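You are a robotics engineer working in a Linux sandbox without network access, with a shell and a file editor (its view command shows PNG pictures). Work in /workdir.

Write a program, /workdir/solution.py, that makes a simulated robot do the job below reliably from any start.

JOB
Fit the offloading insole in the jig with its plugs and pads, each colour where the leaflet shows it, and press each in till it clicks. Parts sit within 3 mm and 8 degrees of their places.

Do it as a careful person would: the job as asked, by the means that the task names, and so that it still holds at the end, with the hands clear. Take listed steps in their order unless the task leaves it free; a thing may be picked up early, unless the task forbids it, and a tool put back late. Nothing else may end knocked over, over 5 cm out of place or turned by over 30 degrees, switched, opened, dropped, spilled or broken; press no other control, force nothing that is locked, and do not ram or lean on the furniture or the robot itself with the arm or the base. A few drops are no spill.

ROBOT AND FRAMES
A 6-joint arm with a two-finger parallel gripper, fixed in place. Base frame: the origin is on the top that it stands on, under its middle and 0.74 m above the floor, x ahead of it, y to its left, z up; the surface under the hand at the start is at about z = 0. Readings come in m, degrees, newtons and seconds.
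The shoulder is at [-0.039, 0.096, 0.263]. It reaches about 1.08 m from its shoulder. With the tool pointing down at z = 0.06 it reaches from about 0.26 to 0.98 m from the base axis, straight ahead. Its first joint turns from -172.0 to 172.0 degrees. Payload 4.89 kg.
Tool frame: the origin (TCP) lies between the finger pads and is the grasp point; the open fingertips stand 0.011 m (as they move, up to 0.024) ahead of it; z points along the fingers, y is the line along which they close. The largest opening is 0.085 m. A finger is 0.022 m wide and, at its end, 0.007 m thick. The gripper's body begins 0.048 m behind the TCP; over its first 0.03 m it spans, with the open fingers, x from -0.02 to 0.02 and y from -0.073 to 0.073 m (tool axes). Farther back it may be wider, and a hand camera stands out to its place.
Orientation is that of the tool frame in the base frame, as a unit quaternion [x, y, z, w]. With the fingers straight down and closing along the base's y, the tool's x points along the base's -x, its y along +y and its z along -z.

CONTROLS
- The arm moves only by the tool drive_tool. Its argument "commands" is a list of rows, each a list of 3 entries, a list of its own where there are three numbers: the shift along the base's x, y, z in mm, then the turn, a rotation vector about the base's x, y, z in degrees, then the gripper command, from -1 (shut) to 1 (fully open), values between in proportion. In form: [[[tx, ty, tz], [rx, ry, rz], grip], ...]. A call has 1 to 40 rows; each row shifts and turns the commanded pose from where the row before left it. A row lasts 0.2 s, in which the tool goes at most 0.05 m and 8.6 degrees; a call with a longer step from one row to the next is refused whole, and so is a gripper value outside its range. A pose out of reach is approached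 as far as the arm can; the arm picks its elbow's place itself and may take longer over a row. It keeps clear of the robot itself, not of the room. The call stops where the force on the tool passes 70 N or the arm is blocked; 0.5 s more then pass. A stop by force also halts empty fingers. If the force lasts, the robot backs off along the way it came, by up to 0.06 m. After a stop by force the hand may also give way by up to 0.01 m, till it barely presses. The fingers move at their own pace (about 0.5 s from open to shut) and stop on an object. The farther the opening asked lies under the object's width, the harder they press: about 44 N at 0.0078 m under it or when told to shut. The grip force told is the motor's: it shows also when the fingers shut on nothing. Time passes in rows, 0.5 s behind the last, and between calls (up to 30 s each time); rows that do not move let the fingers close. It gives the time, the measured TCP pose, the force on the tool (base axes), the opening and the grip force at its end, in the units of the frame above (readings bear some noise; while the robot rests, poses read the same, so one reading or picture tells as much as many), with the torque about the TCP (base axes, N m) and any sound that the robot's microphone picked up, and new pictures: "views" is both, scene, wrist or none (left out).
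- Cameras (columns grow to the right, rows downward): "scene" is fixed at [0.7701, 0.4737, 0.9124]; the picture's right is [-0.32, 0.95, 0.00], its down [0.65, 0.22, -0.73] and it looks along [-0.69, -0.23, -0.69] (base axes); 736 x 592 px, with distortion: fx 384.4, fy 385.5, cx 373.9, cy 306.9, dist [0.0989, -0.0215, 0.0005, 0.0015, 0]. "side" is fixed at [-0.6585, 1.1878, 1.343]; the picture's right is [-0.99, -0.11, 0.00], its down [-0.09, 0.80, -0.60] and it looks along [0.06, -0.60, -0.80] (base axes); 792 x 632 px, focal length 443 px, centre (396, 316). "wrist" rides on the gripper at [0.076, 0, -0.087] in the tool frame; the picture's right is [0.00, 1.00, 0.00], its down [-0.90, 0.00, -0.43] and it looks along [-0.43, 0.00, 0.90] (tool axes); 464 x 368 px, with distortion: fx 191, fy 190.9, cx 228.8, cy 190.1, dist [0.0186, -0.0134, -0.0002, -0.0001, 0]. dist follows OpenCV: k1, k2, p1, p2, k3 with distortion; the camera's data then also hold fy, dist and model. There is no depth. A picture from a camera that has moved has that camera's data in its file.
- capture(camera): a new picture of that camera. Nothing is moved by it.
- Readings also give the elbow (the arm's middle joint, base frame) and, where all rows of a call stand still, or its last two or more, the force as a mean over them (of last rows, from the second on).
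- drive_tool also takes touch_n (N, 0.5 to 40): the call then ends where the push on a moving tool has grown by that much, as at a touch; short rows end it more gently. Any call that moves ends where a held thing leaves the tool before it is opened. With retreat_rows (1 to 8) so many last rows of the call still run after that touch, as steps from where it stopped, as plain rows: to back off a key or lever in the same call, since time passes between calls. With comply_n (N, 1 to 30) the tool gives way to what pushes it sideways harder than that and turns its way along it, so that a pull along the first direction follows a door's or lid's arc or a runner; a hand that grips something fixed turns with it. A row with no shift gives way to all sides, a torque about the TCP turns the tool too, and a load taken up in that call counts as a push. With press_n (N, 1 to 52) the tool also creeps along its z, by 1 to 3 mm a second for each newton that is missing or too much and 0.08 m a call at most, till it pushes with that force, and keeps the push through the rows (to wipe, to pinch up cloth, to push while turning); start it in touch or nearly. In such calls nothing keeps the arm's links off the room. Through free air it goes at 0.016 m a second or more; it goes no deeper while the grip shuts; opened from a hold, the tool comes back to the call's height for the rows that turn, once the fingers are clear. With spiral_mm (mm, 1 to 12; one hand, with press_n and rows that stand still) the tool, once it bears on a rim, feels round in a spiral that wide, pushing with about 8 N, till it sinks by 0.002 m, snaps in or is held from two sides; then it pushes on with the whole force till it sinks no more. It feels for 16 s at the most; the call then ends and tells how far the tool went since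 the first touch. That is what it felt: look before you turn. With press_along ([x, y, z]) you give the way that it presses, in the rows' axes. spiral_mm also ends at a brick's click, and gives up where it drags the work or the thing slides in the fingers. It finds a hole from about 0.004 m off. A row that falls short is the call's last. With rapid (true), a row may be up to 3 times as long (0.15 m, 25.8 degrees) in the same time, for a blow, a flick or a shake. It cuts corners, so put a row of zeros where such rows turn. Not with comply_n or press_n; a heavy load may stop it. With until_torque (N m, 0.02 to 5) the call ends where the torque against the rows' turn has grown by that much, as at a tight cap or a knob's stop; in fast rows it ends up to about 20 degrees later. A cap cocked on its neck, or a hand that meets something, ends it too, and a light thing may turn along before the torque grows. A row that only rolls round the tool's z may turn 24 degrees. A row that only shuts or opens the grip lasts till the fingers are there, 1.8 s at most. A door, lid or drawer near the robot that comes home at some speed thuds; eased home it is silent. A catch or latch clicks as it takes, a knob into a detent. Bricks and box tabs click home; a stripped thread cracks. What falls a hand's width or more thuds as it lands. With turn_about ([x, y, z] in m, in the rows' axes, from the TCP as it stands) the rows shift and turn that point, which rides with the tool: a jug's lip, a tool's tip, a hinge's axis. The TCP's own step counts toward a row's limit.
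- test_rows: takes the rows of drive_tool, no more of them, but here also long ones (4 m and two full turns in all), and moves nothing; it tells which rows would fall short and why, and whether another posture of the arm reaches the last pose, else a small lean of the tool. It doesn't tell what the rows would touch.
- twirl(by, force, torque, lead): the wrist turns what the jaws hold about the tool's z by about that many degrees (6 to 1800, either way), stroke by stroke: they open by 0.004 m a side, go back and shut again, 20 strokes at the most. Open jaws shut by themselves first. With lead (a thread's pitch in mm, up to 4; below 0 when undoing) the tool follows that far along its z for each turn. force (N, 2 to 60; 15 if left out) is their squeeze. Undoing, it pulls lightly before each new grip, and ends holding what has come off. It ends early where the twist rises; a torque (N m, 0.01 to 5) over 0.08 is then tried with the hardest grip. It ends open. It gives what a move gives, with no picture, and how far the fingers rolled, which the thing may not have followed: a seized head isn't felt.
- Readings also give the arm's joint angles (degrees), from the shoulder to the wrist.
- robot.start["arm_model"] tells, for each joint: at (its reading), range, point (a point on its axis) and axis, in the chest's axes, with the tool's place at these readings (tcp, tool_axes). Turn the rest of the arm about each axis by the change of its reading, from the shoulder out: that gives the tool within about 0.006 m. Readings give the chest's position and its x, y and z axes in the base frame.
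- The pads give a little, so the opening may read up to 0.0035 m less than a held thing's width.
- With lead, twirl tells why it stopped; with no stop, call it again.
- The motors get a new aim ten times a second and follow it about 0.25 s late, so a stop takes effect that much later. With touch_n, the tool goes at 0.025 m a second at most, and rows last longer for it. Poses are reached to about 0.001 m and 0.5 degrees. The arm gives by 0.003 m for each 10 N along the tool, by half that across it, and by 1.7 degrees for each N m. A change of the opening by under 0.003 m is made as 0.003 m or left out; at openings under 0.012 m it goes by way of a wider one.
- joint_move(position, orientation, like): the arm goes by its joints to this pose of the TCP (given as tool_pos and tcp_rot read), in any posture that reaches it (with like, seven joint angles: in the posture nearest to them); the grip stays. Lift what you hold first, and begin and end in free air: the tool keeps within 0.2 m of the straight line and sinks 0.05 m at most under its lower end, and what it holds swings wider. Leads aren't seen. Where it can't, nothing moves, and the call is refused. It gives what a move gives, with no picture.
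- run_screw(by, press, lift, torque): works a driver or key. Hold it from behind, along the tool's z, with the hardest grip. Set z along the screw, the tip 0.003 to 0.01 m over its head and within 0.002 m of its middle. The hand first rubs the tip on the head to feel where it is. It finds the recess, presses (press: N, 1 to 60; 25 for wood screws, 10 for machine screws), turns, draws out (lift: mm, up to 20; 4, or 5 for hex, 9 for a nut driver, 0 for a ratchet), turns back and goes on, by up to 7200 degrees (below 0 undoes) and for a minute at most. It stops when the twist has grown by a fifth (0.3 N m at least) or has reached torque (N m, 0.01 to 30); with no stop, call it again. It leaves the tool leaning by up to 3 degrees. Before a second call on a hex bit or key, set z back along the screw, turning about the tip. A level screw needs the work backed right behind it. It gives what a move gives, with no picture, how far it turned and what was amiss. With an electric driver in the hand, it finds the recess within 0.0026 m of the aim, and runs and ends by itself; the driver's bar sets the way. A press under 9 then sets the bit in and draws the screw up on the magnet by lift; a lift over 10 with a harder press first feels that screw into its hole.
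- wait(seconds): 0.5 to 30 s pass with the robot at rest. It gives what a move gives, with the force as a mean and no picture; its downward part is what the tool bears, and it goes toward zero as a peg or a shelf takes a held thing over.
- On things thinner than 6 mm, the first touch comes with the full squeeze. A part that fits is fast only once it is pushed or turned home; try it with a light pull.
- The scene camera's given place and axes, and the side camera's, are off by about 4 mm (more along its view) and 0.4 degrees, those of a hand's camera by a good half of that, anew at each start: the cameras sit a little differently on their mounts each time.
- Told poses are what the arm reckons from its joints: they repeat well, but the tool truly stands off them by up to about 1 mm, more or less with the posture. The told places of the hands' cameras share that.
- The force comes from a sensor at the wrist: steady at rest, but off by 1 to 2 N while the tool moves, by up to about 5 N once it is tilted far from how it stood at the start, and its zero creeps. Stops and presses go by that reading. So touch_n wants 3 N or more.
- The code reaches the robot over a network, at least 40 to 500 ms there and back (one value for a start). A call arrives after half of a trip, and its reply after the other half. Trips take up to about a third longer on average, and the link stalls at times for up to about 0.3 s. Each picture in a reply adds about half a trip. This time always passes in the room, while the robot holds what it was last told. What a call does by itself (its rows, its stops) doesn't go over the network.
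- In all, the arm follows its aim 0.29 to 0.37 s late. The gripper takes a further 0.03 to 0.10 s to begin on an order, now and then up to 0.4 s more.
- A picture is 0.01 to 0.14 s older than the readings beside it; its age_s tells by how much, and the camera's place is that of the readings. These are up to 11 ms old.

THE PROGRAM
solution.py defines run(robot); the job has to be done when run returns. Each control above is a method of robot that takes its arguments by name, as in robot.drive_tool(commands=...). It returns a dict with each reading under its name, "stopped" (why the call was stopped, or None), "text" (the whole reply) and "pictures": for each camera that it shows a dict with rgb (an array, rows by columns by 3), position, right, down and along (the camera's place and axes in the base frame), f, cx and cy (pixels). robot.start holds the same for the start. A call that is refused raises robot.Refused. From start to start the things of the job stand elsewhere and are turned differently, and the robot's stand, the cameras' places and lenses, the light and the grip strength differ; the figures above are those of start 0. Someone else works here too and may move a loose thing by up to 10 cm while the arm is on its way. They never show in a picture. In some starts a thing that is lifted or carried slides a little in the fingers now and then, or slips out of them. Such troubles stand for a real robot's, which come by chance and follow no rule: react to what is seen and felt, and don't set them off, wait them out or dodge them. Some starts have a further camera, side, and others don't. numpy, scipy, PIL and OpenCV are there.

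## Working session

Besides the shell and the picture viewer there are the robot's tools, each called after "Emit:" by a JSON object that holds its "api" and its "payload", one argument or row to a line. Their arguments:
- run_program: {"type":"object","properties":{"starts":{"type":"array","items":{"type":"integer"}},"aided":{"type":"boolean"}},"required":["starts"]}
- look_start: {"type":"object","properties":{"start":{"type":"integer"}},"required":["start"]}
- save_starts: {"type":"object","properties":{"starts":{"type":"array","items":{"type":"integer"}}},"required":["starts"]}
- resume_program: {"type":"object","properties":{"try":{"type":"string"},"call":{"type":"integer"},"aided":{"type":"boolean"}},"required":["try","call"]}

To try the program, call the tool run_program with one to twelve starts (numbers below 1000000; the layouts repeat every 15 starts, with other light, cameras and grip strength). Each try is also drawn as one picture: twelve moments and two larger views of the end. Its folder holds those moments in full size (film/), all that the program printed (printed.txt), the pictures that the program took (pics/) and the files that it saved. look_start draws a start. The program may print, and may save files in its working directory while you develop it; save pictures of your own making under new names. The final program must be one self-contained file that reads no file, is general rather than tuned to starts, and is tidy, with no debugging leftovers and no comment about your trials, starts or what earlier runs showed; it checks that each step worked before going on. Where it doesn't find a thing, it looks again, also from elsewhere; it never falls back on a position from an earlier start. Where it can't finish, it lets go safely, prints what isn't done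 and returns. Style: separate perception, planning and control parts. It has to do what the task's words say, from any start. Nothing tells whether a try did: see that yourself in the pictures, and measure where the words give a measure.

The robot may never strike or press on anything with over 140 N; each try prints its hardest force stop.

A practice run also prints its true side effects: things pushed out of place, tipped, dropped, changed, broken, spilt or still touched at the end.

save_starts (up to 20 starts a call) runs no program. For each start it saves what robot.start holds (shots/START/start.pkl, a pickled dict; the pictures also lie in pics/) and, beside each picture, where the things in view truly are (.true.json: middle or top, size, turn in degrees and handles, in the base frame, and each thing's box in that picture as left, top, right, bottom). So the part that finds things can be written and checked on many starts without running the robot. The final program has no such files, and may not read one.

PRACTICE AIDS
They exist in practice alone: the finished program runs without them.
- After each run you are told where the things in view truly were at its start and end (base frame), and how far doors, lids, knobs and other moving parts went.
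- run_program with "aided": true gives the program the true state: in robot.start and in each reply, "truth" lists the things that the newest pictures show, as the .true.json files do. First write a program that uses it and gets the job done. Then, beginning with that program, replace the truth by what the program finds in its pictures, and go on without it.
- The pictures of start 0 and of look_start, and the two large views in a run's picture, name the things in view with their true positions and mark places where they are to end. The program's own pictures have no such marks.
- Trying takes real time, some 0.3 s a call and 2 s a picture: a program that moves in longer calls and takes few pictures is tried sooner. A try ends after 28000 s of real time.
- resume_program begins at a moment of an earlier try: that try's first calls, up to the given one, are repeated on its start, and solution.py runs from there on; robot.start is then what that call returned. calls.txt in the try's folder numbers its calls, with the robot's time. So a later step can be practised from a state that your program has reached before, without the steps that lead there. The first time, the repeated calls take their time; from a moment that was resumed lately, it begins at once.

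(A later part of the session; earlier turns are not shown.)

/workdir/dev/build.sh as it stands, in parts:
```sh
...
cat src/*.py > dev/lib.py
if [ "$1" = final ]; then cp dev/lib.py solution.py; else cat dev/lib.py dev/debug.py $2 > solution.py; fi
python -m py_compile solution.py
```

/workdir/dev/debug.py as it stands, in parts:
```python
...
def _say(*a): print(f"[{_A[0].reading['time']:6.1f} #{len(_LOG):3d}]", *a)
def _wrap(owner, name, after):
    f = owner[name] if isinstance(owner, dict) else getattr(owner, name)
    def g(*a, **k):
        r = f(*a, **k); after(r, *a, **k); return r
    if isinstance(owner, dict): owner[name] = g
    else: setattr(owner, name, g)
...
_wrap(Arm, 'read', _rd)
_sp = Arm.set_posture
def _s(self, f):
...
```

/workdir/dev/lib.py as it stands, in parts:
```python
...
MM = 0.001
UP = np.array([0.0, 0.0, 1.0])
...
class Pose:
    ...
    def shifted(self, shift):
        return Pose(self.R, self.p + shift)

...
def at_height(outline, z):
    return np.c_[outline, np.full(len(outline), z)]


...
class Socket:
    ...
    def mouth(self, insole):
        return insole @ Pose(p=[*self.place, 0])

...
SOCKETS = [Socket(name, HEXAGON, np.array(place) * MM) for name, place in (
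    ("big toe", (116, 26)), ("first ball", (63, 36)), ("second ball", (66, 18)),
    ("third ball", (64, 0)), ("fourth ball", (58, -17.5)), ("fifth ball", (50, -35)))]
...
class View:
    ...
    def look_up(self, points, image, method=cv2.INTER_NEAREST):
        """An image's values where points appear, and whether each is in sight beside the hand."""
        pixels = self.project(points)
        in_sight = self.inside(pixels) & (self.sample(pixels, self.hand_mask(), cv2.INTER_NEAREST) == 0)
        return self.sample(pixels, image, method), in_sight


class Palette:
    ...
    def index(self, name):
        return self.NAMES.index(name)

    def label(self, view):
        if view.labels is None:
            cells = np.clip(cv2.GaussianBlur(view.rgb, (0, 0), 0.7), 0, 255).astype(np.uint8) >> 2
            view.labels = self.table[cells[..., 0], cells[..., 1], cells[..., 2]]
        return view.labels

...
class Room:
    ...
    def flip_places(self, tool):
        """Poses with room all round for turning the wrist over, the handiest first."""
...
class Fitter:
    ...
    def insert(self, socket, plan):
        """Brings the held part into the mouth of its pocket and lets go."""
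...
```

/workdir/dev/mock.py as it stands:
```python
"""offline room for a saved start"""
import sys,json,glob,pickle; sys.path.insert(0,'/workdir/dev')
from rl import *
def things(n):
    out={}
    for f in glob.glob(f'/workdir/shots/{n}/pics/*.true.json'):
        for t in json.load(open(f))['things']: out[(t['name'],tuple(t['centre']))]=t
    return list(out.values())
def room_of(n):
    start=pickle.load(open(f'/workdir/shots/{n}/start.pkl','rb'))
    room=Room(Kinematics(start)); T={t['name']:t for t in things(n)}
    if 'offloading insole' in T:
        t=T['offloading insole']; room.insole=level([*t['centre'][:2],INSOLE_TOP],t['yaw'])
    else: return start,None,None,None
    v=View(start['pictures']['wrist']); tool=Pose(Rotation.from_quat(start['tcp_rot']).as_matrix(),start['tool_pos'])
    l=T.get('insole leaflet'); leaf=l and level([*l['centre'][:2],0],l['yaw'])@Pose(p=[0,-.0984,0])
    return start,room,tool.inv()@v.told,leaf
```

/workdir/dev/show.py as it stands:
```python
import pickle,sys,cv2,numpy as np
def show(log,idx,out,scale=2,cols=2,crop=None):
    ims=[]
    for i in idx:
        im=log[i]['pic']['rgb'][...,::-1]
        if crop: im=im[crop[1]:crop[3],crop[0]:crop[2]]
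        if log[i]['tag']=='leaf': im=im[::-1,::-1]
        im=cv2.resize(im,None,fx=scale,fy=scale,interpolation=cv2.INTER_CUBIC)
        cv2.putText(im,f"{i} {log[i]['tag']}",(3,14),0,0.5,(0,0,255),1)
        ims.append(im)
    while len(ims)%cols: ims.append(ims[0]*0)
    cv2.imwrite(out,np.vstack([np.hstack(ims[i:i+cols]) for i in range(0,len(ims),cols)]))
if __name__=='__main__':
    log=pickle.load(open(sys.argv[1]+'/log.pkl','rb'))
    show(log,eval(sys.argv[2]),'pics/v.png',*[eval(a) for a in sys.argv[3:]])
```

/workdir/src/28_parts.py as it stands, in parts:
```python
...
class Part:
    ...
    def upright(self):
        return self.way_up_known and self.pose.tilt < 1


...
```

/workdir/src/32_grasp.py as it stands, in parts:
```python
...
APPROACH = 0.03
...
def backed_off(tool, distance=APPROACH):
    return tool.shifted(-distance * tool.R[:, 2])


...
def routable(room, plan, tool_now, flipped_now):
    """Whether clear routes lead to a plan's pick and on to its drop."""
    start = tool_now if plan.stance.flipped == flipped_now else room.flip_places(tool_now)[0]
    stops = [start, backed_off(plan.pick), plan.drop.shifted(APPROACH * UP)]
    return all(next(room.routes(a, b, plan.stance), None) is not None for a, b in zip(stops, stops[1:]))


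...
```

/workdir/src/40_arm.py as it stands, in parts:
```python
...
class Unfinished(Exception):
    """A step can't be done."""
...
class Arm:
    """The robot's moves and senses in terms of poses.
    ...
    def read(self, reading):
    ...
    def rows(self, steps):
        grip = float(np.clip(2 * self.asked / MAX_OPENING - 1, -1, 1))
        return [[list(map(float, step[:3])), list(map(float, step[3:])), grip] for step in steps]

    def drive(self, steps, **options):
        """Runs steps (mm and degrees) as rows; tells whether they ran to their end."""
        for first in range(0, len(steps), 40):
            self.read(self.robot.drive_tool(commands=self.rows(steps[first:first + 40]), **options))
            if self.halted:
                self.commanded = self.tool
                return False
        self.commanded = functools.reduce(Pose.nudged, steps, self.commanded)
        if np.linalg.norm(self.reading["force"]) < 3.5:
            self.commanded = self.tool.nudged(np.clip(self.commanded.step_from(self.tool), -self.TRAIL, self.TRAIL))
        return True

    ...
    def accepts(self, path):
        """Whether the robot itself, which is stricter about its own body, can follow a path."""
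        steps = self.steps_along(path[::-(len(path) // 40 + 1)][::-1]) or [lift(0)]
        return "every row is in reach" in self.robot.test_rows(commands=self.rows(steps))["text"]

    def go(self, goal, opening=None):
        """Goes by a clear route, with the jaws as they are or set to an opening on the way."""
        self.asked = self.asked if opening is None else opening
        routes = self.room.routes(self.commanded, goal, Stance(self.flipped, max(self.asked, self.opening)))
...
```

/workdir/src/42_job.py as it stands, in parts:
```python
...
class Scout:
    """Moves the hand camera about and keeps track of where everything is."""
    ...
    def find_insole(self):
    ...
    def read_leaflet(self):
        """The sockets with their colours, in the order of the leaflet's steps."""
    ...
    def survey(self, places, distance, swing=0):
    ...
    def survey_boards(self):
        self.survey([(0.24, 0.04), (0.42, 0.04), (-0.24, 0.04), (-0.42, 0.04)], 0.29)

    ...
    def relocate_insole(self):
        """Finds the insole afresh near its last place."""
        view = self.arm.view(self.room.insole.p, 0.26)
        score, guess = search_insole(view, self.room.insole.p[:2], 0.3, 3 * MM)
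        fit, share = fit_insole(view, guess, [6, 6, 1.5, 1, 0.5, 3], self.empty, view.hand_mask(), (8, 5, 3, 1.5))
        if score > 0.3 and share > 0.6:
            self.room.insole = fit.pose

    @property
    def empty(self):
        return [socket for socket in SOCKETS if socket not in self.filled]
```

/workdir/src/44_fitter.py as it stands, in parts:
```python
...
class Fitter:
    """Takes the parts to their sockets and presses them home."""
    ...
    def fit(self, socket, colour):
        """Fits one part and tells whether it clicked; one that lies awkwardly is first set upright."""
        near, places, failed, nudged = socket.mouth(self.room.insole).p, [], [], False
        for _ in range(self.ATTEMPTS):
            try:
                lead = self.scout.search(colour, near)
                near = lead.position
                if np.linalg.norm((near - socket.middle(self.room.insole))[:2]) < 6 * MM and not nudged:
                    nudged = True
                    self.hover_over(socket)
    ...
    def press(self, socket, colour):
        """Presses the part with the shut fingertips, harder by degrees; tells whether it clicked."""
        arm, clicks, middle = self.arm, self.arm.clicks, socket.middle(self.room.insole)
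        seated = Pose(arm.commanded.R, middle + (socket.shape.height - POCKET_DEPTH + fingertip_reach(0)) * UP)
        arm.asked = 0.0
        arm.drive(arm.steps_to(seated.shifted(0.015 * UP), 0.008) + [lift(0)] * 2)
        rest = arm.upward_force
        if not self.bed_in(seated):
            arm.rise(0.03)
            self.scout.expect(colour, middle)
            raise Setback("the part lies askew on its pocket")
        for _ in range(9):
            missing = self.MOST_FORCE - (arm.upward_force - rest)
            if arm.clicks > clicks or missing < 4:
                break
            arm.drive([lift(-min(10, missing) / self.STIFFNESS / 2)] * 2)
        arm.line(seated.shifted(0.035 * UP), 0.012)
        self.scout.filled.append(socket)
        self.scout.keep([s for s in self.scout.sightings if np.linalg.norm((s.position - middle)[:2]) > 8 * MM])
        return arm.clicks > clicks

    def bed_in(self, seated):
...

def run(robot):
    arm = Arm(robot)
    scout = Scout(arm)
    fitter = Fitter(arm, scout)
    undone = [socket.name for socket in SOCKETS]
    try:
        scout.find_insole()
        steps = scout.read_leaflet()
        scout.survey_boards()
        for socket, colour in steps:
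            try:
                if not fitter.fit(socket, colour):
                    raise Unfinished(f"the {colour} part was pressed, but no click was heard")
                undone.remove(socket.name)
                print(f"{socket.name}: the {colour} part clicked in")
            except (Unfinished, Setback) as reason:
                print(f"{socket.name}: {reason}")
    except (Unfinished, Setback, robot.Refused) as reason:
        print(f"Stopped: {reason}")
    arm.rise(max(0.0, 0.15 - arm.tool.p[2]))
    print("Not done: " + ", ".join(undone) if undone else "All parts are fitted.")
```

View /workdir/runs/017_start11/film.png

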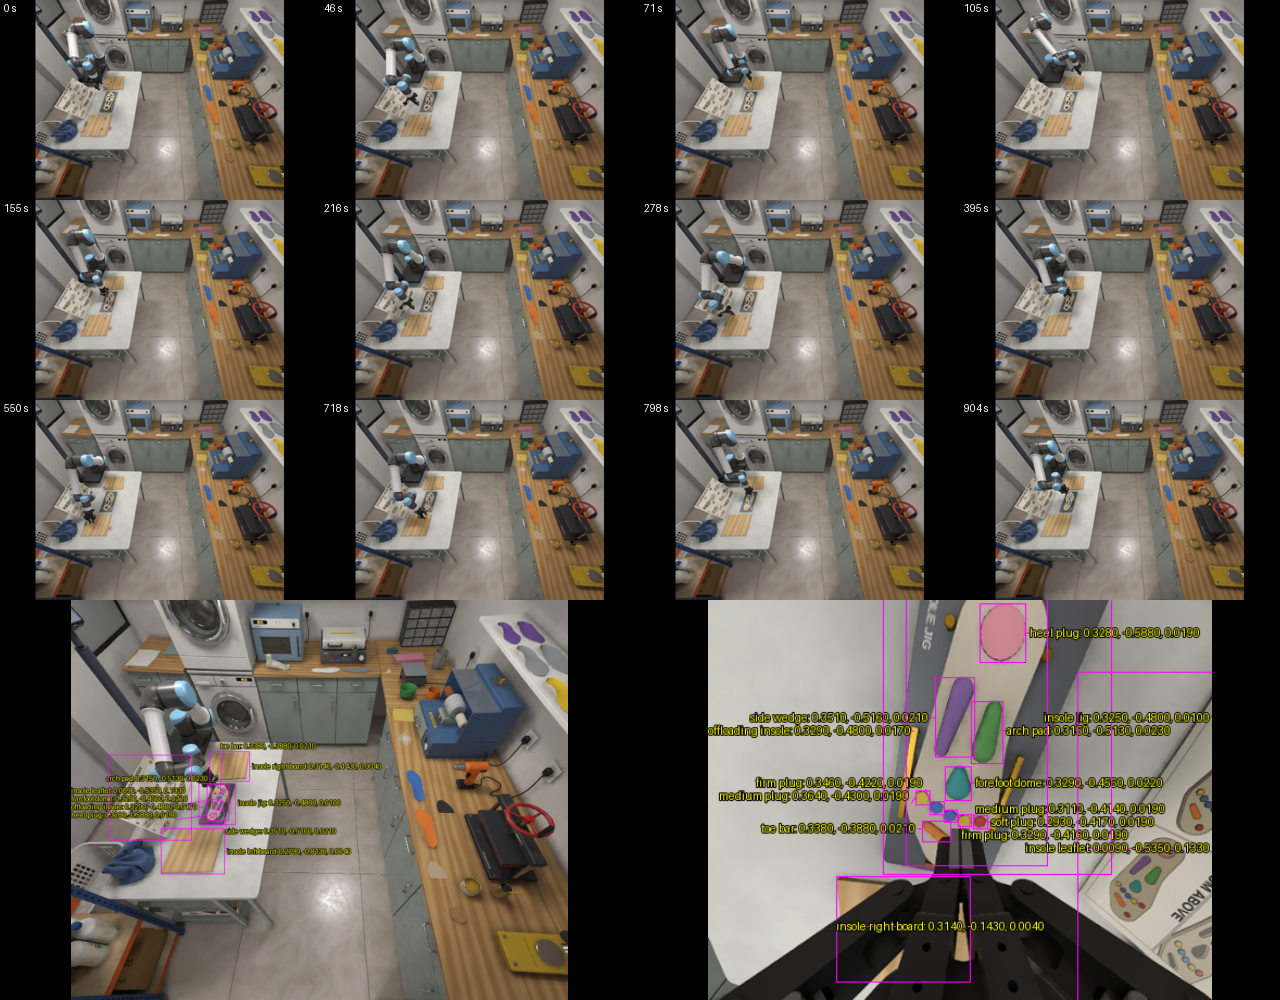

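```bash
cd /workdir; python3 - <<'E'
def sub(f, a, b):
    s=open(f).read(); assert s.count(a)==1,(f,a,s.count(a)); open(f,'w').write(s.replace(a,b))
f='src/44_fitter.py'
s=open(f).read()
s=s[:s.index('def run(robot)')]+'''def fit_all(steps, fitter, scout):
    """Works through the steps, looks the insole over, and returns the sockets that are done."""
    done = set()
    for _ in range(2):
        for socket, colour in steps:
            if socket in done:
                continue
            try:
                fitter.fit(socket, colour)
                done.add(socket)
                print(f"{socket.name}: the {colour} part clicked in")
            except (Unfinished, Setback) as reason:
                print(f"{socket.name}: {reason}")
        with contextlib.suppress(Setback):
            done -= scout.lacking(steps)
        if len(done) == len(steps):
            break
        scout.start_afresh(done)
    return done


def run(robot):
    arm, done = Arm(robot), set()
    scout = Scout(arm)
    try:
        scout.find_insole()
        steps = scout.read_leaflet()
        scout.survey_boards()
        done = fit_all(steps, Fitter(arm, scout), scout)
    except (Unfinished, Setback) as reason:
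        print(f"Stopped: {reason}")
    undone = [socket.name for socket in SOCKETS if socket not in done]
    print("Not done: " + ", ".join(undone) if undone else "All parts are fitted.")
'''
open(f,'w').write(s)
sub(f,'"""Fits one part and tells whether it clicked; one that lies awkwardly is first set upright."""','"""Fits one part till it clicks; one that lies awkwardly is first set upright."""')
sub(f,'''"""Presses the part with the shut fingertips, harder by degrees; tells whether it clicked."""''','''"""Presses the part with the shut fingertips, harder by degrees, till it clicks."""''')
sub(f,'''        return arm.clicks > clicks
''','''        if arm.clicks == clicks:
            raise Unfinished(f"the {colour} part was pressed, but no click was heard")
''')
f='src/42_job.py'
sub(f,'''    @property
    def empty(self):''','''    def lacking(self, steps):
        """The sockets that don't show their colour in either of two views of the insole."""
        insole, lacking = self.room.insole, dict(steps)
        for swing in (90, -90):
            view = self.arm.view(insole.p, 0.22, 5, insole.yaw + swing)
            for socket, colour in list(lacking.items()):
                top = socket.mouth(insole)(at_height(0.6 * socket.shape.outline, 2 * MM))
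                if np.mean(view.look_up(top, self.palette.label(view))[0] == self.palette.index(colour)) >= 0.5:
                    del lacking[socket]
            if not lacking:
                break
        return set(lacking)

    def start_afresh(self, filled):
        """Forgets all doubts, so that the parts which are still wanted are sought anew."""
        self.filled, self.false_leads = list(filled), []
        self.survey([(0, 0.03)], 0.29)
        self.survey_boards()

    @property
    def empty(self):''')
f='src/40_arm.py'
sub(f,'''        return "every row is in reach" in self.robot.test_rows(commands=self.rows(steps))["text"]
''','''        try:
            return "every row is in reach" in self.robot.test_rows(commands=self.rows(steps))["text"]
        except self.robot.Refused:
            return False
''')
sub(f,'''            self.read(self.robot.drive_tool(commands=self.rows(steps[first:first + 40]), **options))
''','''            try:
                self.read(self.robot.drive_tool(commands=self.rows(steps[first:first + 40]), **options))
            except self.robot.Refused as refusal:
                self.halted = str(refusal)
''')
f='src/32_grasp.py'
sub(f,'''    start = tool_now if plan.stance.flipped == flipped_now else room.flip_places(tool_now)[0]
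    stops = [start, backed_off(plan.pick), plan.drop.shifted(APPROACH * UP)]
''','''    start = [tool_now] if plan.stance.flipped == flipped_now else room.flip_places(tool_now)[:1]
    stops = [*start, backed_off(plan.pick), plan.drop.shifted(APPROACH * UP)]
''')
s=open('dev/debug.py').read()
s=s.replace("_sp = Arm.set_posture","_wrap(Scout, 'lacking', lambda r, *a: _say('lacking', [s.name for s in r]))\n_sp = Arm.set_posture")
open('dev/debug.py','w').write(s)
E
dev/build.sh; python3 -c "import solution"
```

```text
(no output)
```

Emit:
{"api": "run_program", "payload": {
  "starts": [7,3,9,12]
}}

```text
start 7: the program ran to its end; ended at 1218 s after 647 calls; force stops 0; side effects: none; picture: runs/018_start7/film.png
truly, at the start (base frame, m): heel plug middle [0.869, -0.403, 0.011], turned 32.0 degrees; arch pad middle [0.789, -0.404, 0.014], turned -41.0 degrees; side wedge middle [0.16, -0.369, 0.014], turned -7.0 degrees; forefoot dome middle [0.071, -0.35, 0.015], turned 115.0 degrees; toe bar middle [0.822, -0.217, 0.014], turned -88.0 degrees; soft plug middle [-0.015, -0.313, 0.013], turned -144.0 degrees; medium plug middle [0.621, -0.368, 0.013], turned -163.0 degrees; firm plug middle [0.145, -0.265, 0.013], turned -114.0 degrees; firm plug middle [0.672, -0.19, 0.013], turned -165.0 degrees; medium plug middle [0.155, -0.183, 0.013], turned 160.0 degrees; soft plug middle [0.879, -0.227, 0.013], turned 59.0 degrees; insole leaflet middle [0.41, -0.521, 0.133], turned -177.0 degrees; offloading insole middle [0.43, -0.221, 0.017], turned 180.0 degrees; insole jig middle [0.43, -0.225, 0.01], turned -180.0 degrees; insole right board middle [0.115, -0.258, 0.004], turned -180.0 degrees
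truly, at the end (base frame, m): heel plug middle [0.538, -0.222, 0.019], turned 22.0 degrees; arch pad middle [0.462, -0.235, 0.023], turned 180.0 degrees; side wedge middle [0.466, -0.199, 0.021], turned 180.0 degrees; forefoot dome middle [0.406, -0.221, 0.022], turned 180.0 degrees; toe bar middle [0.338, -0.211, 0.021], turned 180.0 degrees; soft plug middle [0.314, -0.246, 0.019], turned -121.0 degrees; medium plug middle [0.38, -0.186, 0.019], turned 179.0 degrees; firm plug middle [0.366, -0.221, 0.019], turned -120.0 degrees; firm plug middle [0.372, -0.203, 0.019], turned -180.0 degrees; medium plug middle [0.364, -0.239, 0.019], turned 0.0 degrees; soft plug middle [0.367, -0.257, 0.019], turned 60.0 degrees; offloading insole middle [0.43, -0.221, 0.017], turned 180.0 degrees; insole jig middle [0.43, -0.225, 0.01], turned 180.0 degrees; insole leaflet middle [0.41, -0.521, 0.133], turned -177.0 degrees; insole right board middle [0.115, -0.258, 0.004], turned -180.0 degrees; insole left board middle [0.752, -0.26, 0.004], turned -180.0 degrees
 tilt 0
[ 970.4 #103]   grip asked 16.9 reads 24.0 force 32
[ 994.0 #107] fit green [ 679.24 -331.11   13.53] yaw -45.2 tilt 0.0 misfit 0.27 low 8.0
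[1004.6 #107]   grip asked 16.6 reads 23.6 force 39
[1006.4 #108]   held [-0.02 -0.07 -0.04  0.07  0.07  0.43]
[1013.7 #109]   insole [ 0.24  0.33  0.03  0.01 -0.01 -0.44] share 0.93
[1013.7 #109]   held [ 0.21  0.04 -0.09  0.02 -0.25  0.22]
[1019.1 #109]   entry 4 [-0.1   0.35 -3.24 -0.08] [-0.7, -1.6, 0.7] [0.2, -0.11, 0.0]
[1027.5 #109]   feel in bed_in short 3.3 [-0.9, -0.9, 1.1]
[1033.2 #109]    ['heard: snap'] [-7.2, 1.6, 30.3] z 54.2
arch: the green part clicked in
[1048.9 #113] fit orange [ 820.81 -216.63   13.64] yaw -88.7 tilt 0.0 misfit 0.54 low 8.1
[1058.8 #113]   grip asked 8.0 reads 14.0 force 28
[1060.6 #114]   held [-0.34  0.32 -0.    0.   -0.03  1.39]
[1066.9 #115]   insole [ 0.36  0.12  0.11  0.05  0.01 -0.28] share 0.99
[1066.9 #115]   held [ 0.41 -0.31 -0.09 -0.   -0.23  0.44]
[1070.8 #115]   entry 4 [ 0.28 -0.49 -0.51 -0.11] [-3.1, 0.0, 9.3] [0.25, -0.26, 0.03]
[1074.7 #115]   entry 14 [-0.02  0.11 -2.71 -0.06] [-3.3, -0.9, 0.8] [0.2, -0.12, 0.04]
[1083.5 #115]   feel in bed_in short 3.2 [-1.3, -1.9, 1.6]
[1089.2 #115]    ['heard: snap'] [-5.0, 1.0, 33.5] z 50.1
toe bar: the orange part clicked in
[1091.0 #115] flip to True
[1125.0 #119] fit teal [  72.3  -349.65   13.7 ] yaw 114.6 tilt 0.0 misfit 0.24 low 8.2
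[1125.0 #119]   no direct plan
[1125.0 #119]   move [  76.66 -345.08   34.12] lean 0 dip -0 head 40 -> [ 123.86 -325.64   33.62] lean 0 dip -0 head 40 w 37.5 open 47.5 flipped True hold [ 6.27 -0.74 20.42] result tilt 0
[1125.0 #119]   refused [  76.66 -345.08   64.12] lean 0 dip -0 head 40
[1125.0 #119]   explore 3 [  0.08  -0.43   0.06 229.92 -22.96  19.31] [ 0.08 -0.35  0.06 39.59  0.    0.  ]
[1142.2 #119]   grip asked 30.5 reads 37.6 force 40
[1174.0 #123] fit teal [ 119.67 -330.39   13.7 ] yaw 114.7 tilt 0.0 misfit 0.28 low 8.2
[1186.5 #123]   grip asked 20.0 reads 26.8 force 40
[1188.3 #124]   held [ 0.08 -0.16  0.18 -0.01  0.14 -0.02]
[1193.8 #125]   insole [-0.1  -0.01  0.11  0.01  0.01 -0.39] share 1.00
[1193.8 #125]   held [ 0.21 -0.15 -0.07  0.01 -0.15  0.75]
[1197.9 #125]   entry 4 [ 0.25  0.2  -2.98 -0.24] [-1.6, -1.2, 0.4] [0.18, -0.24, 0.0]
[1206.1 #125]   feel in bed_in short 3.6 [-0.7, -1.6, 1.4]
[1211.9 #125]    ['heard: snap'] [-1.4, -2.2, 29.0] z 52.4
forefoot dome: the teal part clicked in
[1217.5 #126] lacking []
All parts are fitted.
[1217.5 #126] end; cpu 36

start 3: the program ran to its end; ended at 1091 s after 667 calls; force stops 0; side effects: none; picture: runs/018_start3/film.png
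truly, at the start (base frame, m): heel plug middle [0.244, -0.813, 0.013], turned -5.0 degrees; arch pad middle [0.145, -0.908, 0.012], turned -76.0 degrees; side wedge middle [0.26, -0.223, 0.014], turned 35.0 degrees; forefoot dome middle [0.255, -0.055, 0.015], turned 89.0 degrees; toe bar middle [0.325, -0.847, 0.014], turned -76.0 degrees; soft plug middle [0.145, -0.292, 0.005], turned 136.0 degrees; firm plug middle [0.174, -0.139, 0.013], turned -128.0 degrees; medium plug middle [0.388, -0.186, 0.013], turned 76.0 degrees; insole leaflet middle [0.012, -0.444, 0.133], turned 89.0 degrees; offloading insole middle [0.329, -0.48, 0.017], turned 90.0 degrees; insole jig middle [0.325, -0.48, 0.01], turned 90.0 degrees
truly, at the end (base frame, m): heel plug middle [0.329, -0.588, 0.019], turned -5.0 degrees; arch pad middle [0.315, -0.512, 0.023], turned 90.0 degrees; side wedge middle [0.351, -0.515, 0.021], turned 90.0 degrees; forefoot dome middle [0.329, -0.456, 0.022], turned 90.0 degrees; toe bar middle [0.339, -0.388, 0.021], turned 90.0 degrees; soft plug middle [0.303, -0.364, 0.019], turned 30.0 degrees; medium plug middle [0.364, -0.43, 0.019], turned 150.0 degrees; firm plug middle [0.347, -0.422, 0.019], turned -90.0 degrees; firm plug middle [0.329, -0.416, 0.019], turned 89.0 degrees; medium plug middle [0.311, -0.414, 0.019], turned 90.0 degrees; soft plug middle [0.293, -0.417, 0.019], turned 150.0 degrees; offloading insole middle [0.329, -0.48, 0.017], turned 90.0 degrees; insole jig middle [0.325, -0.48, 0.01], turned 90.0 degrees; insole leaflet middle [0.012, -0.444, 0.133], turned 89.0 degrees; insole left board middle [0.294, -0.795, 0.004], turned 90.0 degrees; insole right board middle [0.309, -0.154, 0.004], turned 96.0 degrees
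9] fit green [ 219.69 -730.16   13.56] yaw -76.7 tilt 0.0 misfit 0.22 low 8.1
[ 913.1 #119]   grip asked 16.6 reads 23.6 force 50
[ 914.7 #120]   held [-0.28 -0.12  0.21 -0.    0.1   0.03]
[ 922.2 #121]   insole [-0.37 -0.22  0.2  -0.05 -0.01 -0.29] share 0.94
[ 922.2 #121]   held [ 0.36  0.04 -0.06  0.02 -0.45 -0.27]
[ 927.5 #121]   entry 4 [ 0.34 -0.76 -1.49  0.27] [-1.2, 1.6, 3.9] [-0.2, -0.17, -0.01]
[ 931.1 #121]   entry 14 [-0.26 -0.66 -3.09  0.04] [-0.1, 0.5, 0.6] [-0.06, -0.06, 0.0]
[ 938.8 #121]   feel in bed_in short 3.7 [-0.6, 1.2, 1.1]
[ 943.6 #121]    ['heard: snap'] [-3.0, 9.4, 28.4] z 55.0
arch: the green part clicked in
[ 960.4 #125] fit orange [ 325.03 -847.38   13.73] yaw -76.0 tilt 0.0 misfit 0.62 low 8.2
[ 970.3 #125]   grip asked 8.0 reads 14.4 force 34
[ 971.9 #126]   held [-0.21  0.52  0.02  0.01  0.26  3.47]
[ 975.8 #126]   STOP stopped in row 14: the held thing left the tool; the commanded pose is now the measured one [0.3324, -0.6238, 0.0792] [-77.7, 40.6, 0.0, 92.0, 133.0, 90.2, 36.4]
toe bar: the arm didn't get there (stopped in row 14: the held thing left the tool; the commanded pose is now the measured one); trying again
[ 989.8 #130] fit orange [ 333.42 -663.34   13.8 ] yaw -169.0 tilt 0.0 misfit 0.94 low 8.3
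[ 999.0 #130]   grip asked 8.0 reads 14.4 force 34
[1000.6 #131]   held [ 0.02  0.4  -0.06  0.03  0.04  2.26]
[1006.1 #132]   insole [-0.12 -0.19  0.06 -0.03  0.   -0.17] share 1.00
[1006.1 #132]   held [ 0.89 -0.24 -0.04 -0.   -0.13  0.22]
[1009.4 #132]   entry 4 [ 0.08  0.24 -2.29 -0.25] [-0.1, 0.7, 0.6] [-0.12, -0.05, 0.0]
[1016.6 #132]   feel in bed_in short 4.0 [-1.2, 0.7, 1.2]
[1020.3 #132]    ['heard: snap'] [-1.9, 2.1, 19.8] z 50.7
toe bar: the orange part clicked in
[1021.9 #132] flip to True
[1049.7 #136] fit teal [255.97 -55.52  13.54] yaw 88.8 tilt 0.0 misfit 0.18 low 8.0
[1060.3 #136]   grip asked 20.0 reads 27.0 force 50
[1062.0 #137]   held [ 0.04 -0.13  0.32 -0.01  0.46  0.01]
[1067.0 #138]   insole [-0.26 -0.38  0.27 -0.   -0.   -0.22] share 0.99
[1067.0 #138]   held [ 0.38 -0.12 -0.2   0.   -0.43 -0.31]
[1070.4 #138]   entry 4 [ 0.19  0.16 -1.04 -0.24] [-1.7, 0.2, 5.3] [-0.06, -0.17, -0.01]
[1074.0 #138]   entry 14 [ 0.39  0.36 -3.04 -0.08] [-0.3, 0.5, 0.6] [-0.1, -0.03, -0.01]
[1081.0 #138]   feel in bed_in short 3.8 [-0.5, 0.1, 1.1]
[1085.9 #138]    ['heard: snap'] [-1.3, 0.9, 27.9] z 53.1
forefoot dome: the teal part clicked in
[1091.1 #139] lacking []
All parts are fitted.
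[1091.1 #139] end; cpu 32

start 9: the program ran to its end; ended at 1881 s after 1023 calls; force stops 0; side effects: none; picture: runs/018_start9/film.png
truly, at the start (base frame, m): heel plug middle [0.942, -0.308, 0.011], turned 39.0 degrees; arch pad middle [0.653, -0.376, 0.013], turned 37.0 degrees; side wedge middle [0.196, -0.319, 0.014], turned -132.0 degrees; forefoot dome middle [0.047, -0.386, 0.015], turned 33.0 degrees; toe bar middle [0.916, -0.152, 0.014], turned -39.0 degrees; medium plug middle [0.881, -0.349, 0.013], turned 44.0 degrees; firm plug middle [0.722, -0.19, 0.013], turned -165.0 degrees; soft plug middle [0.901, -0.232, 0.013], turned 157.0 degrees
truly, at the end (base frame, m): heel plug middle [0.588, -0.222, 0.019], turned 22.0 degrees; arch pad middle [0.513, -0.235, 0.023], turned -180.0 degrees; side wedge middle [0.516, -0.199, 0.021], turned 180.0 degrees; forefoot dome middle [0.456, -0.221, 0.022], turned -180.0 degrees; toe bar middle [0.389, -0.212, 0.021], turned -180.0 degrees; medium plug middle [0.43, -0.186, 0.019], turned 0.0 degrees; firm plug middle [0.416, -0.221, 0.019], turned 180.0 degrees; soft plug middle [0.417, -0.257, 0.019], turned 120.0 degrees; insole left board middle [0.802, -0.26, 0.004], turned -180.0 degrees; insole jig middle [0.48, -0.225, 0.01], turned 180.0 degrees; offloading insole middle [0.48, -0.221, 0.017], turned 180.0 degrees; blue shorts middle [0.897, -0.562, 0.032], its own corners (two of the hem, then the upper outer ends) [[0.856, -0.602, 0.001], [0.983, -0.574, 0.002], [0.948, -0.525, 0.002], [0.812, -0.515, 0.001]], the middle of its top edge [0.901, -0.454, 0.004], 23% lying open; insole leaflet middle [0.507, -0.533, 0.133], turned 178.0 degrees
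 0.05 199.49  10.01 -28.28]
[1783.0 #237]   explore None [ -0.05  -0.32   0.05 179.96  -0.15  45.08] [ -0.01  -0.28   0.05  19.49  10.01 -28.28]
[1783.0 #237]   explore None [ -0.05  -0.32   0.05 179.96  -0.15  45.08] [ -0.02  -0.29   0.05 199.49  10.01 -28.28]
[1783.0 #237]   explore None [ -0.05  -0.32   0.05 179.96  -0.15  45.08] [ -0.02  -0.29   0.05  19.49  10.01 -28.28]
[1783.0 #237]   move None
fourth ball: there is no room to grip the blue part; trying again
[1801.9 #240]   explore 3 [  0.11  -0.3    0.05 -59.78   0.     0.  ] [ -0.03  -0.39   0.05 -60.    12.99   7.5 ]
[1806.2 #241]   explore 3 [ -0.03  -0.39   0.05 -60.    12.99   7.5 ] [ -0.05  -0.32   0.05 180.01  -0.    45.  ]
[1815.8 #242] fit blue [  11.57 -275.38    6.35] yaw 169.0 tilt 0.0 misfit 1.25 low 0.9
[1815.8 #242]   way up 1.71 at 0.096
[1815.8 #242]   no direct plan
[1815.8 #242]   explore None [ -0.05  -0.32   0.05 179.9   -0.25  44.96] [ -0.01  -0.28   0.05 199.03   9.78 -28.36]
[1815.8 #242]   explore None [ -0.05  -0.32   0.05 179.9   -0.25  44.96] [ -0.01  -0.28   0.05  19.03   9.78 -28.36]
[1815.8 #242]   move None
fourth ball: there is no room to grip the blue part; trying again
[1832.7 #245]   explore 3 [  0.11  -0.3    0.05 -59.99   0.     0.  ] [ -0.03  -0.39   0.05 -59.96  12.99   7.51]
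[1837.0 #246]   explore 4 [ -0.03  -0.39   0.05 -59.96  12.99   7.51] [ -0.05  -0.32   0.05 179.96   0.03  45.  ]
[1848.5 #247] fit blue [  11.39 -275.6     6.23] yaw -130.4 tilt 0.0 misfit 1.22 low 0.7
[1848.5 #247]   way up 1.24 at 0.094
[1848.5 #247]   no direct plan
[1848.5 #247]   explore None [ -0.05  -0.32   0.05 180.21  -0.06  45.1 ] [ -0.01  -0.28   0.05 199.62  10.07 -28.26]
[1848.5 #247]   explore None [ -0.05  -0.32   0.05 180.21  -0.06  45.1 ] [ -0.01  -0.28   0.05  19.62  10.07 -28.26]
[1848.5 #247]   explore None [ -0.05  -0.32   0.05 180.21  -0.06  45.1 ] [ -0.02  -0.29   0.05 199.62  10.07 -28.26]
[1848.5 #247]   explore None [ -0.05  -0.32   0.05 180.21  -0.06  45.1 ] [ -0.02  -0.29   0.05  19.62  10.07 -28.26]
[1848.5 #247]   move None
fourth ball: there is no room to grip the blue part; trying again
fourth ball: the blue part could not be fitted
[1864.1 #249] lacking ['fourth ball']
[1880.7 #254] sightings yellow(0.337,-0.216)d2.0 yellow(0.491,-0.164)d2.7 yellow(0.466,-0.166)d2.0 yellow(0.412,-0.163)d2.4 yellow(0.585,-0.263)d3.0 blue(0.013,-0.274)d0.1 yellow(0.624,-0.227)d2.1 blue(1.076,-0.393)d1.0 spots 103 heaps 271
Not done: fourth ball
[1880.7 #254] end; cpu 183

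start 12: the program ran to its end; ended at 1108 s after 614 calls; force stops 0; side effects: none; picture: runs/018_start12/film.png
truly, at the start (base frame, m): heel plug middle [0.39, 0.69, 0.011], turned -79.0 degrees; arch pad middle [0.364, 0.446, 0.016], turned 172.0 degrees; side wedge middle [0.3, -0.221, 0.014], turned 76.0 degrees; forefoot dome middle [0.327, -0.117, 0.015], turned -64.0 degrees; toe bar middle [0.204, 0.581, 0.014], turned 58.0 degrees; soft plug middle [0.29, -0.062, 0.013], turned -109.0 degrees; medium plug middle [0.294, 0.606, 0.013], turned -57.0 degrees; firm plug middle [0.409, -0.112, 0.007], turned 92.0 degrees; firm plug middle [0.189, 0.465, 0.013], turned -73.0 degrees; medium plug middle [0.185, -0.052, 0.013], turned -110.0 degrees; soft plug middle [0.122, 0.599, 0.013], turned -152.0 degrees; insole left board middle [0.256, 0.547, 0.004], turned -88.0 degrees; insole leaflet middle [0.528, 0.194, 0.133], turned -90.0 degrees; offloading insole middle [0.221, 0.23, 0.017], turned -90.0 degrees; insole jig middle [0.225, 0.23, 0.01], turned -90.0 degrees; blue shorts middle [0.562, 0.647, 0.032], its own corners (two of the hem, then the upper outer ends) [[0.602, 0.606, 0.001], [0.574, 0.733, 0.002], [0.525, 0.698, 0.002], [0.515, 0.562, 0.001]], the middle of its top edge [0.455, 0.65, 0.004], 23% lying open
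truly, at the end (base frame, m): heel plug middle [0.222, 0.338, 0.019], turned -93.0 degrees; arch pad middle [0.236, 0.262, 0.023], turned -90.0 degrees; side wedge middle [0.2, 0.265, 0.021], turned -90.0 degrees; forefoot dome middle [0.221, 0.206, 0.022], turned -90.0 degrees; toe bar middle [0.212, 0.138, 0.021], turned -90.0 degrees; soft plug middle [0.247, 0.113, 0.019], turned -90.0 degrees; medium plug middle [0.186, 0.18, 0.019], turned -31.0 degrees; firm plug middle [0.204, 0.172, 0.019], turned 90.0 degrees; firm plug middle [0.221, 0.166, 0.019], turned -90.0 degrees; medium plug middle [0.239, 0.164, 0.019], turned -30.0 degrees; soft plug middle [0.257, 0.166, 0.019], turned -150.0 degrees; offloading insole middle [0.222, 0.23, 0.017], turned -90.0 degrees; insole jig middle [0.225, 0.23, 0.01], turned -90.0 degrees; insole leaflet middle [0.528, 0.194, 0.133], turned -90.0 degrees; insole left board middle [0.256, 0.547, 0.004], turned -88.0 degrees; insole right board middle [0.26, -0.092, 0.004], turned -90.0 degrees

side wedge: the purple part clicked in
[ 919.0 # 98] fit green [365.12 446.48  13.6 ] yaw 171.7 tilt 0.0 misfit 0.25 low 8.1
[ 932.7 # 98]   grip asked 16.6 reads 23.7 force 34
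[ 934.5 # 99]   held [-0.27  0.2   0.18 -0.1   0.    0.13]
[ 940.6 #100]   insole [-0.12  0.18  0.44  0.07  0.   -0.38] share 0.87
[ 940.6 #100]   held [ 0.41 -0.13 -0.25  0.07 -0.47  0.24]
[ 946.6 #100]   entry 4 [-0.15 -0.45 -1.39 -0.01] [-0.2, 1.9, 4.6] [-0.19, -0.09, 0.01]
[ 950.4 #100]   entry 14 [ 0.35 -0.55 -2.89  0.07] [0.1, 1.4, 0.0] [-0.18, -0.03, -0.01]
[ 958.5 #100]   feel in bed_in short 3.7 [-0.2, 1.1, 1.3]
[ 961.2 #100]    ['heard: snap'] [1.1, 1.3, 15.5] z 54.7
arch: the green part clicked in
[ 962.9 #100] flip to False
[ 984.6 #104] fit orange [204.41 580.54  13.59] yaw 57.7 tilt 0.0 misfit 0.58 low 8.1
[ 984.6 #104]   explore 2 [  0.06   0.4    0.18 160.     0.     0.  ] [  0.2    0.59   0.07 114.3    0.     0.  ]
[ 984.6 #104]   explore 2 [  0.2    0.59   0.07 114.3    0.     0.  ] [  0.22   0.13   0.08 326.58   0.08  -0.  ]
[ 984.6 #104] flip to True
[ 994.1 #104]   explore 2 [  0.06   0.4    0.18 159.96  -0.02  -0.11] [  0.2    0.59   0.07 114.3    0.     0.  ]
[1002.3 #104]   grip asked 8.0 reads 14.4 force 26
[1004.1 #105]   held [0.16 0.66 0.03 0.01 0.2  2.25]
[1004.1 #105]   explore 2 [  0.2    0.59   0.07 114.3    0.     0.  ] [  0.22   0.13   0.08 326.58   0.08  -0.  ]
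[1013.0 #106]   insole [-0.04 -0.03  0.69  0.03 -0.02  0.  ] share 0.95
[1013.0 #106]   held [ 0.31 -0.27 -0.08 -0.   -0.2   0.96]
[1017.9 #106]   entry 4 [ 0.35  0.09 -3.2   0.09] [-0.3, 0.7, 0.1] [-0.12, -0.03, -0.01]
[1025.6 #106]   feel in bed_in short 3.5 [-0.2, 1.3, 2.2]
[1028.3 #106]    ['heard: snap'] [-0.4, 0.2, 14.9] z 50.1
toe bar: the orange part clicked in
[1062.3 #110] fit teal [ 325.91 -116.42   13.55] yaw -64.3 tilt 0.0 misfit 0.26 low 8.1
[1072.9 #110]   grip asked 20.3 reads 27.2 force 34
[1074.7 #111]   held [ 0.14  0.1   0.21  0.03  0.25 -0.31]
[1081.5 #112]   insole [ 0.37 -0.35  0.55 -0.01  0.01 -0.13] share 1.00
[1081.5 #112]   held [ 0.32  0.1  -0.14 -0.03 -0.32  0.3 ]
[1085.2 #112]   entry 4 [-0.07 -0.21 -1.62 -0.04] [0.7, 2.3, 4.1] [-0.28, 0.08, -0.01]
[1088.9 #112]   entry 14 [ 0.83 -0.11 -3.42 -0.04] [-0.2, 0.8, -0.4] [-0.12, -0.01, -0.03]
[1096.6 #112]   feel in bed_in short 3.5 [0.6, 1.2, 1.1]
[1102.0 #112]    ['heard: snap'] [2.4, 2.6, 31.5] z 52.5
forefoot dome: the teal part clicked in
[1107.8 #113] lacking []
All parts are fitted.
[1107.8 #113] end; cpu 33
```

```bash
cd /workdir
grep -vE "refused|explore|held|entry|insole \[|feel in|heard|way up" runs/018_start9/printed.txt | cut -c1-250 | uniq | head -48; python3 - <<'E'
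import sys; sys.path.insert(0,'dev')
from mock import *
for t in things(9): print(t['name'],t['centre'],t.get('size'),t['yaw'])
E
python3 dev/show.py runs/018_start9 "[6,7,238,239,240,241]" 1 3
```

```text
[   0.0 #  0] search 0.66 [ 0.49 -0.24  0.02] 180
[   5.0 #  1] search 0.68 [ 0.48 -0.22  0.02] 180
[  26.2 #  5] calibrate [ 1.22  0.48 -6.2   0.27 -0.17 -0.01] [ 480.17 -220.16   22.87] -179.72
[  26.2 #  5] white [216.56 216.67 211.27]
[  31.6 #  6] leaflet (array([ 512.33, -430.88,    0.  ]), np.float64(178.0))
[  31.6 #  6] colours ['red', 'red', 'yellow', 'blue', 'blue', 'yellow']
[  46.2 # 10] sightings red(0.150,-0.375)d0.1 purple(0.199,-0.316)d0.0 yellow(0.200,-0.184)d0.2 blue(0.015,-0.277)d0.1 teal(0.050,-0.388)d0.0 blue(0.721,-0.188)d0.2 green(0.658,-0.373)d0.1 red(0.901,-0.231)d0.1 yellow(0.882,-0.348)d0.2 yellow(0.623,-
[  65.6 # 14] fit red [ 148.72 -374.79   13.54] yaw -3.1 tilt 0.0 misfit 0.29 low 8.0
[  82.5 # 16]   grip asked 7.0 reads 14.1 force 26
big toe: the red part clicked in
[ 122.0 # 22] fit red [ 900.7  -231.12   13.19] yaw -83.0 tilt 0.0 misfit 0.28 low 7.7
[ 133.3 # 22]   grip asked 7.0 reads 14.1 force 29
first ball: the red part clicked in
[ 158.5 # 24] flip to True
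[ 185.7 # 28] fit yellow [ 196.88 -185.3    13.69] yaw -19.6 tilt 0.0 misfit 0.72 low 8.2
[ 204.5 # 30]   grip asked 7.0 reads 14.1 force 29
second ball: the yellow part clicked in
[ 225.8 # 32] flip to False
[ 253.0 # 36] fit yellow [ 881.02 -348.28   13.38] yaw 105.2 tilt 0.0 misfit 0.64 low 7.9
[ 264.9 # 37]   grip asked 7.0 reads 14.1 force 29
fifth ball: the yellow part clicked in
[ 301.3 # 43] fit blue [ 721.72 -189.15   13.46] yaw 75.4 tilt 0.0 misfit 0.23 low 8.0
[ 333.5 # 45]   grip asked 7.0 reads 14.1 force 29
third ball: the blue part clicked in
[ 355.1 # 47] flip to True
[ 393.6 # 51] fit blue [  10.91 -275.56    5.96] yaw 168.8 tilt 0.0 misfit 0.59 low 0.5
[ 422.0 # 55]   no direct plan
[ 422.0 # 55]   move None
fourth ball: there is no room to grip the blue part; trying again
[ 449.9 # 60] fit blue [  11.47 -275.57    6.14] yaw 167.8 tilt 0.0 misfit 0.67 low 0.6
[ 449.9 # 60]   no direct plan
[ 449.9 # 60]   move [  24.77 -278.45   25.39] lean 50 dip -50 head -12 -> [ 243.16 -227.15   32.35] lean 50 dip -50 head 18 w 14.0 open 24.0 flipped True hold [-6.  -0.  22.8] result tilt 0
[ 463.1 # 60]   grip asked 24.0 reads 22.8 force 0
fourth ball: the blue part wasn't gripped; trying again
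[ 488.5 # 64] fit blue [  11.11 -275.5     6.36] yaw 49.8 tilt 0.0 misfit 0.74 low 0.9
[ 495.4 # 65]   no direct plan
[ 495.4 # 65]   move None
fourth ball: there is no room to grip the blue part; trying again
[ 527.1 # 70] fit blue [  11.49 -275.63    6.47] yaw 49.0 tilt 0.0 misfit 0.92 low 1.0
[ 527.1 # 70]   no direct plan
[ 527.1 # 70]   move None
fourth ball: there is no room to grip the blue part; trying again
[ 556.8 # 75] fit blue [  11.61 -275.42    6.14] yaw 48.1 tilt 0.0 misfit 0.88 low 0.6
[ 556.8 # 75]   no direct plan
[ 556.8 # 75]   move [  24.93 -278.23   25.4 ] lean 50 dip -50 head -12 -> [ 243.14 -227.08   32.35] lean 50 dip -50 head 18 w 14.0 open 24.0 flipped True hold [-6.   0.  22.8] result tilt 0
[ 571.2 # 75]   grip asked 24.0 reads 22.8 force 0
fourth ball: the blue part wasn't gripped; trying again
[ 596.6 # 79] fit blue [  11.08 -275.53    6.36] yaw -71.3 tilt 0.0 misfit 0.85 low 0.9
heel plug [0.942, -0.308, 0.011] [0.036, 0.036, 0.01] 39.0
arch pad [0.653, -0.376, 0.013] [0.057, 0.024, 0.017] 37.0
side wedge [0.196, -0.319, 0.014] [0.072, 0.023, 0.013] -132.0
forefoot dome [0.047, -0.386, 0.015] [0.038, 0.028, 0.015] 33.0
toe bar [0.916, -0.152, 0.014] [0.027, 0.038, 0.013] -39.0
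medium plug [0.881, -0.349, 0.013] [0.016, 0.014, 0.01] 44.0
firm plug [0.722, -0.19, 0.013] [0.016, 0.014, 0.01] -165.0
soft plug [0.901, -0.232, 0.013] [0.016, 0.014, 0.01] 157.0
```

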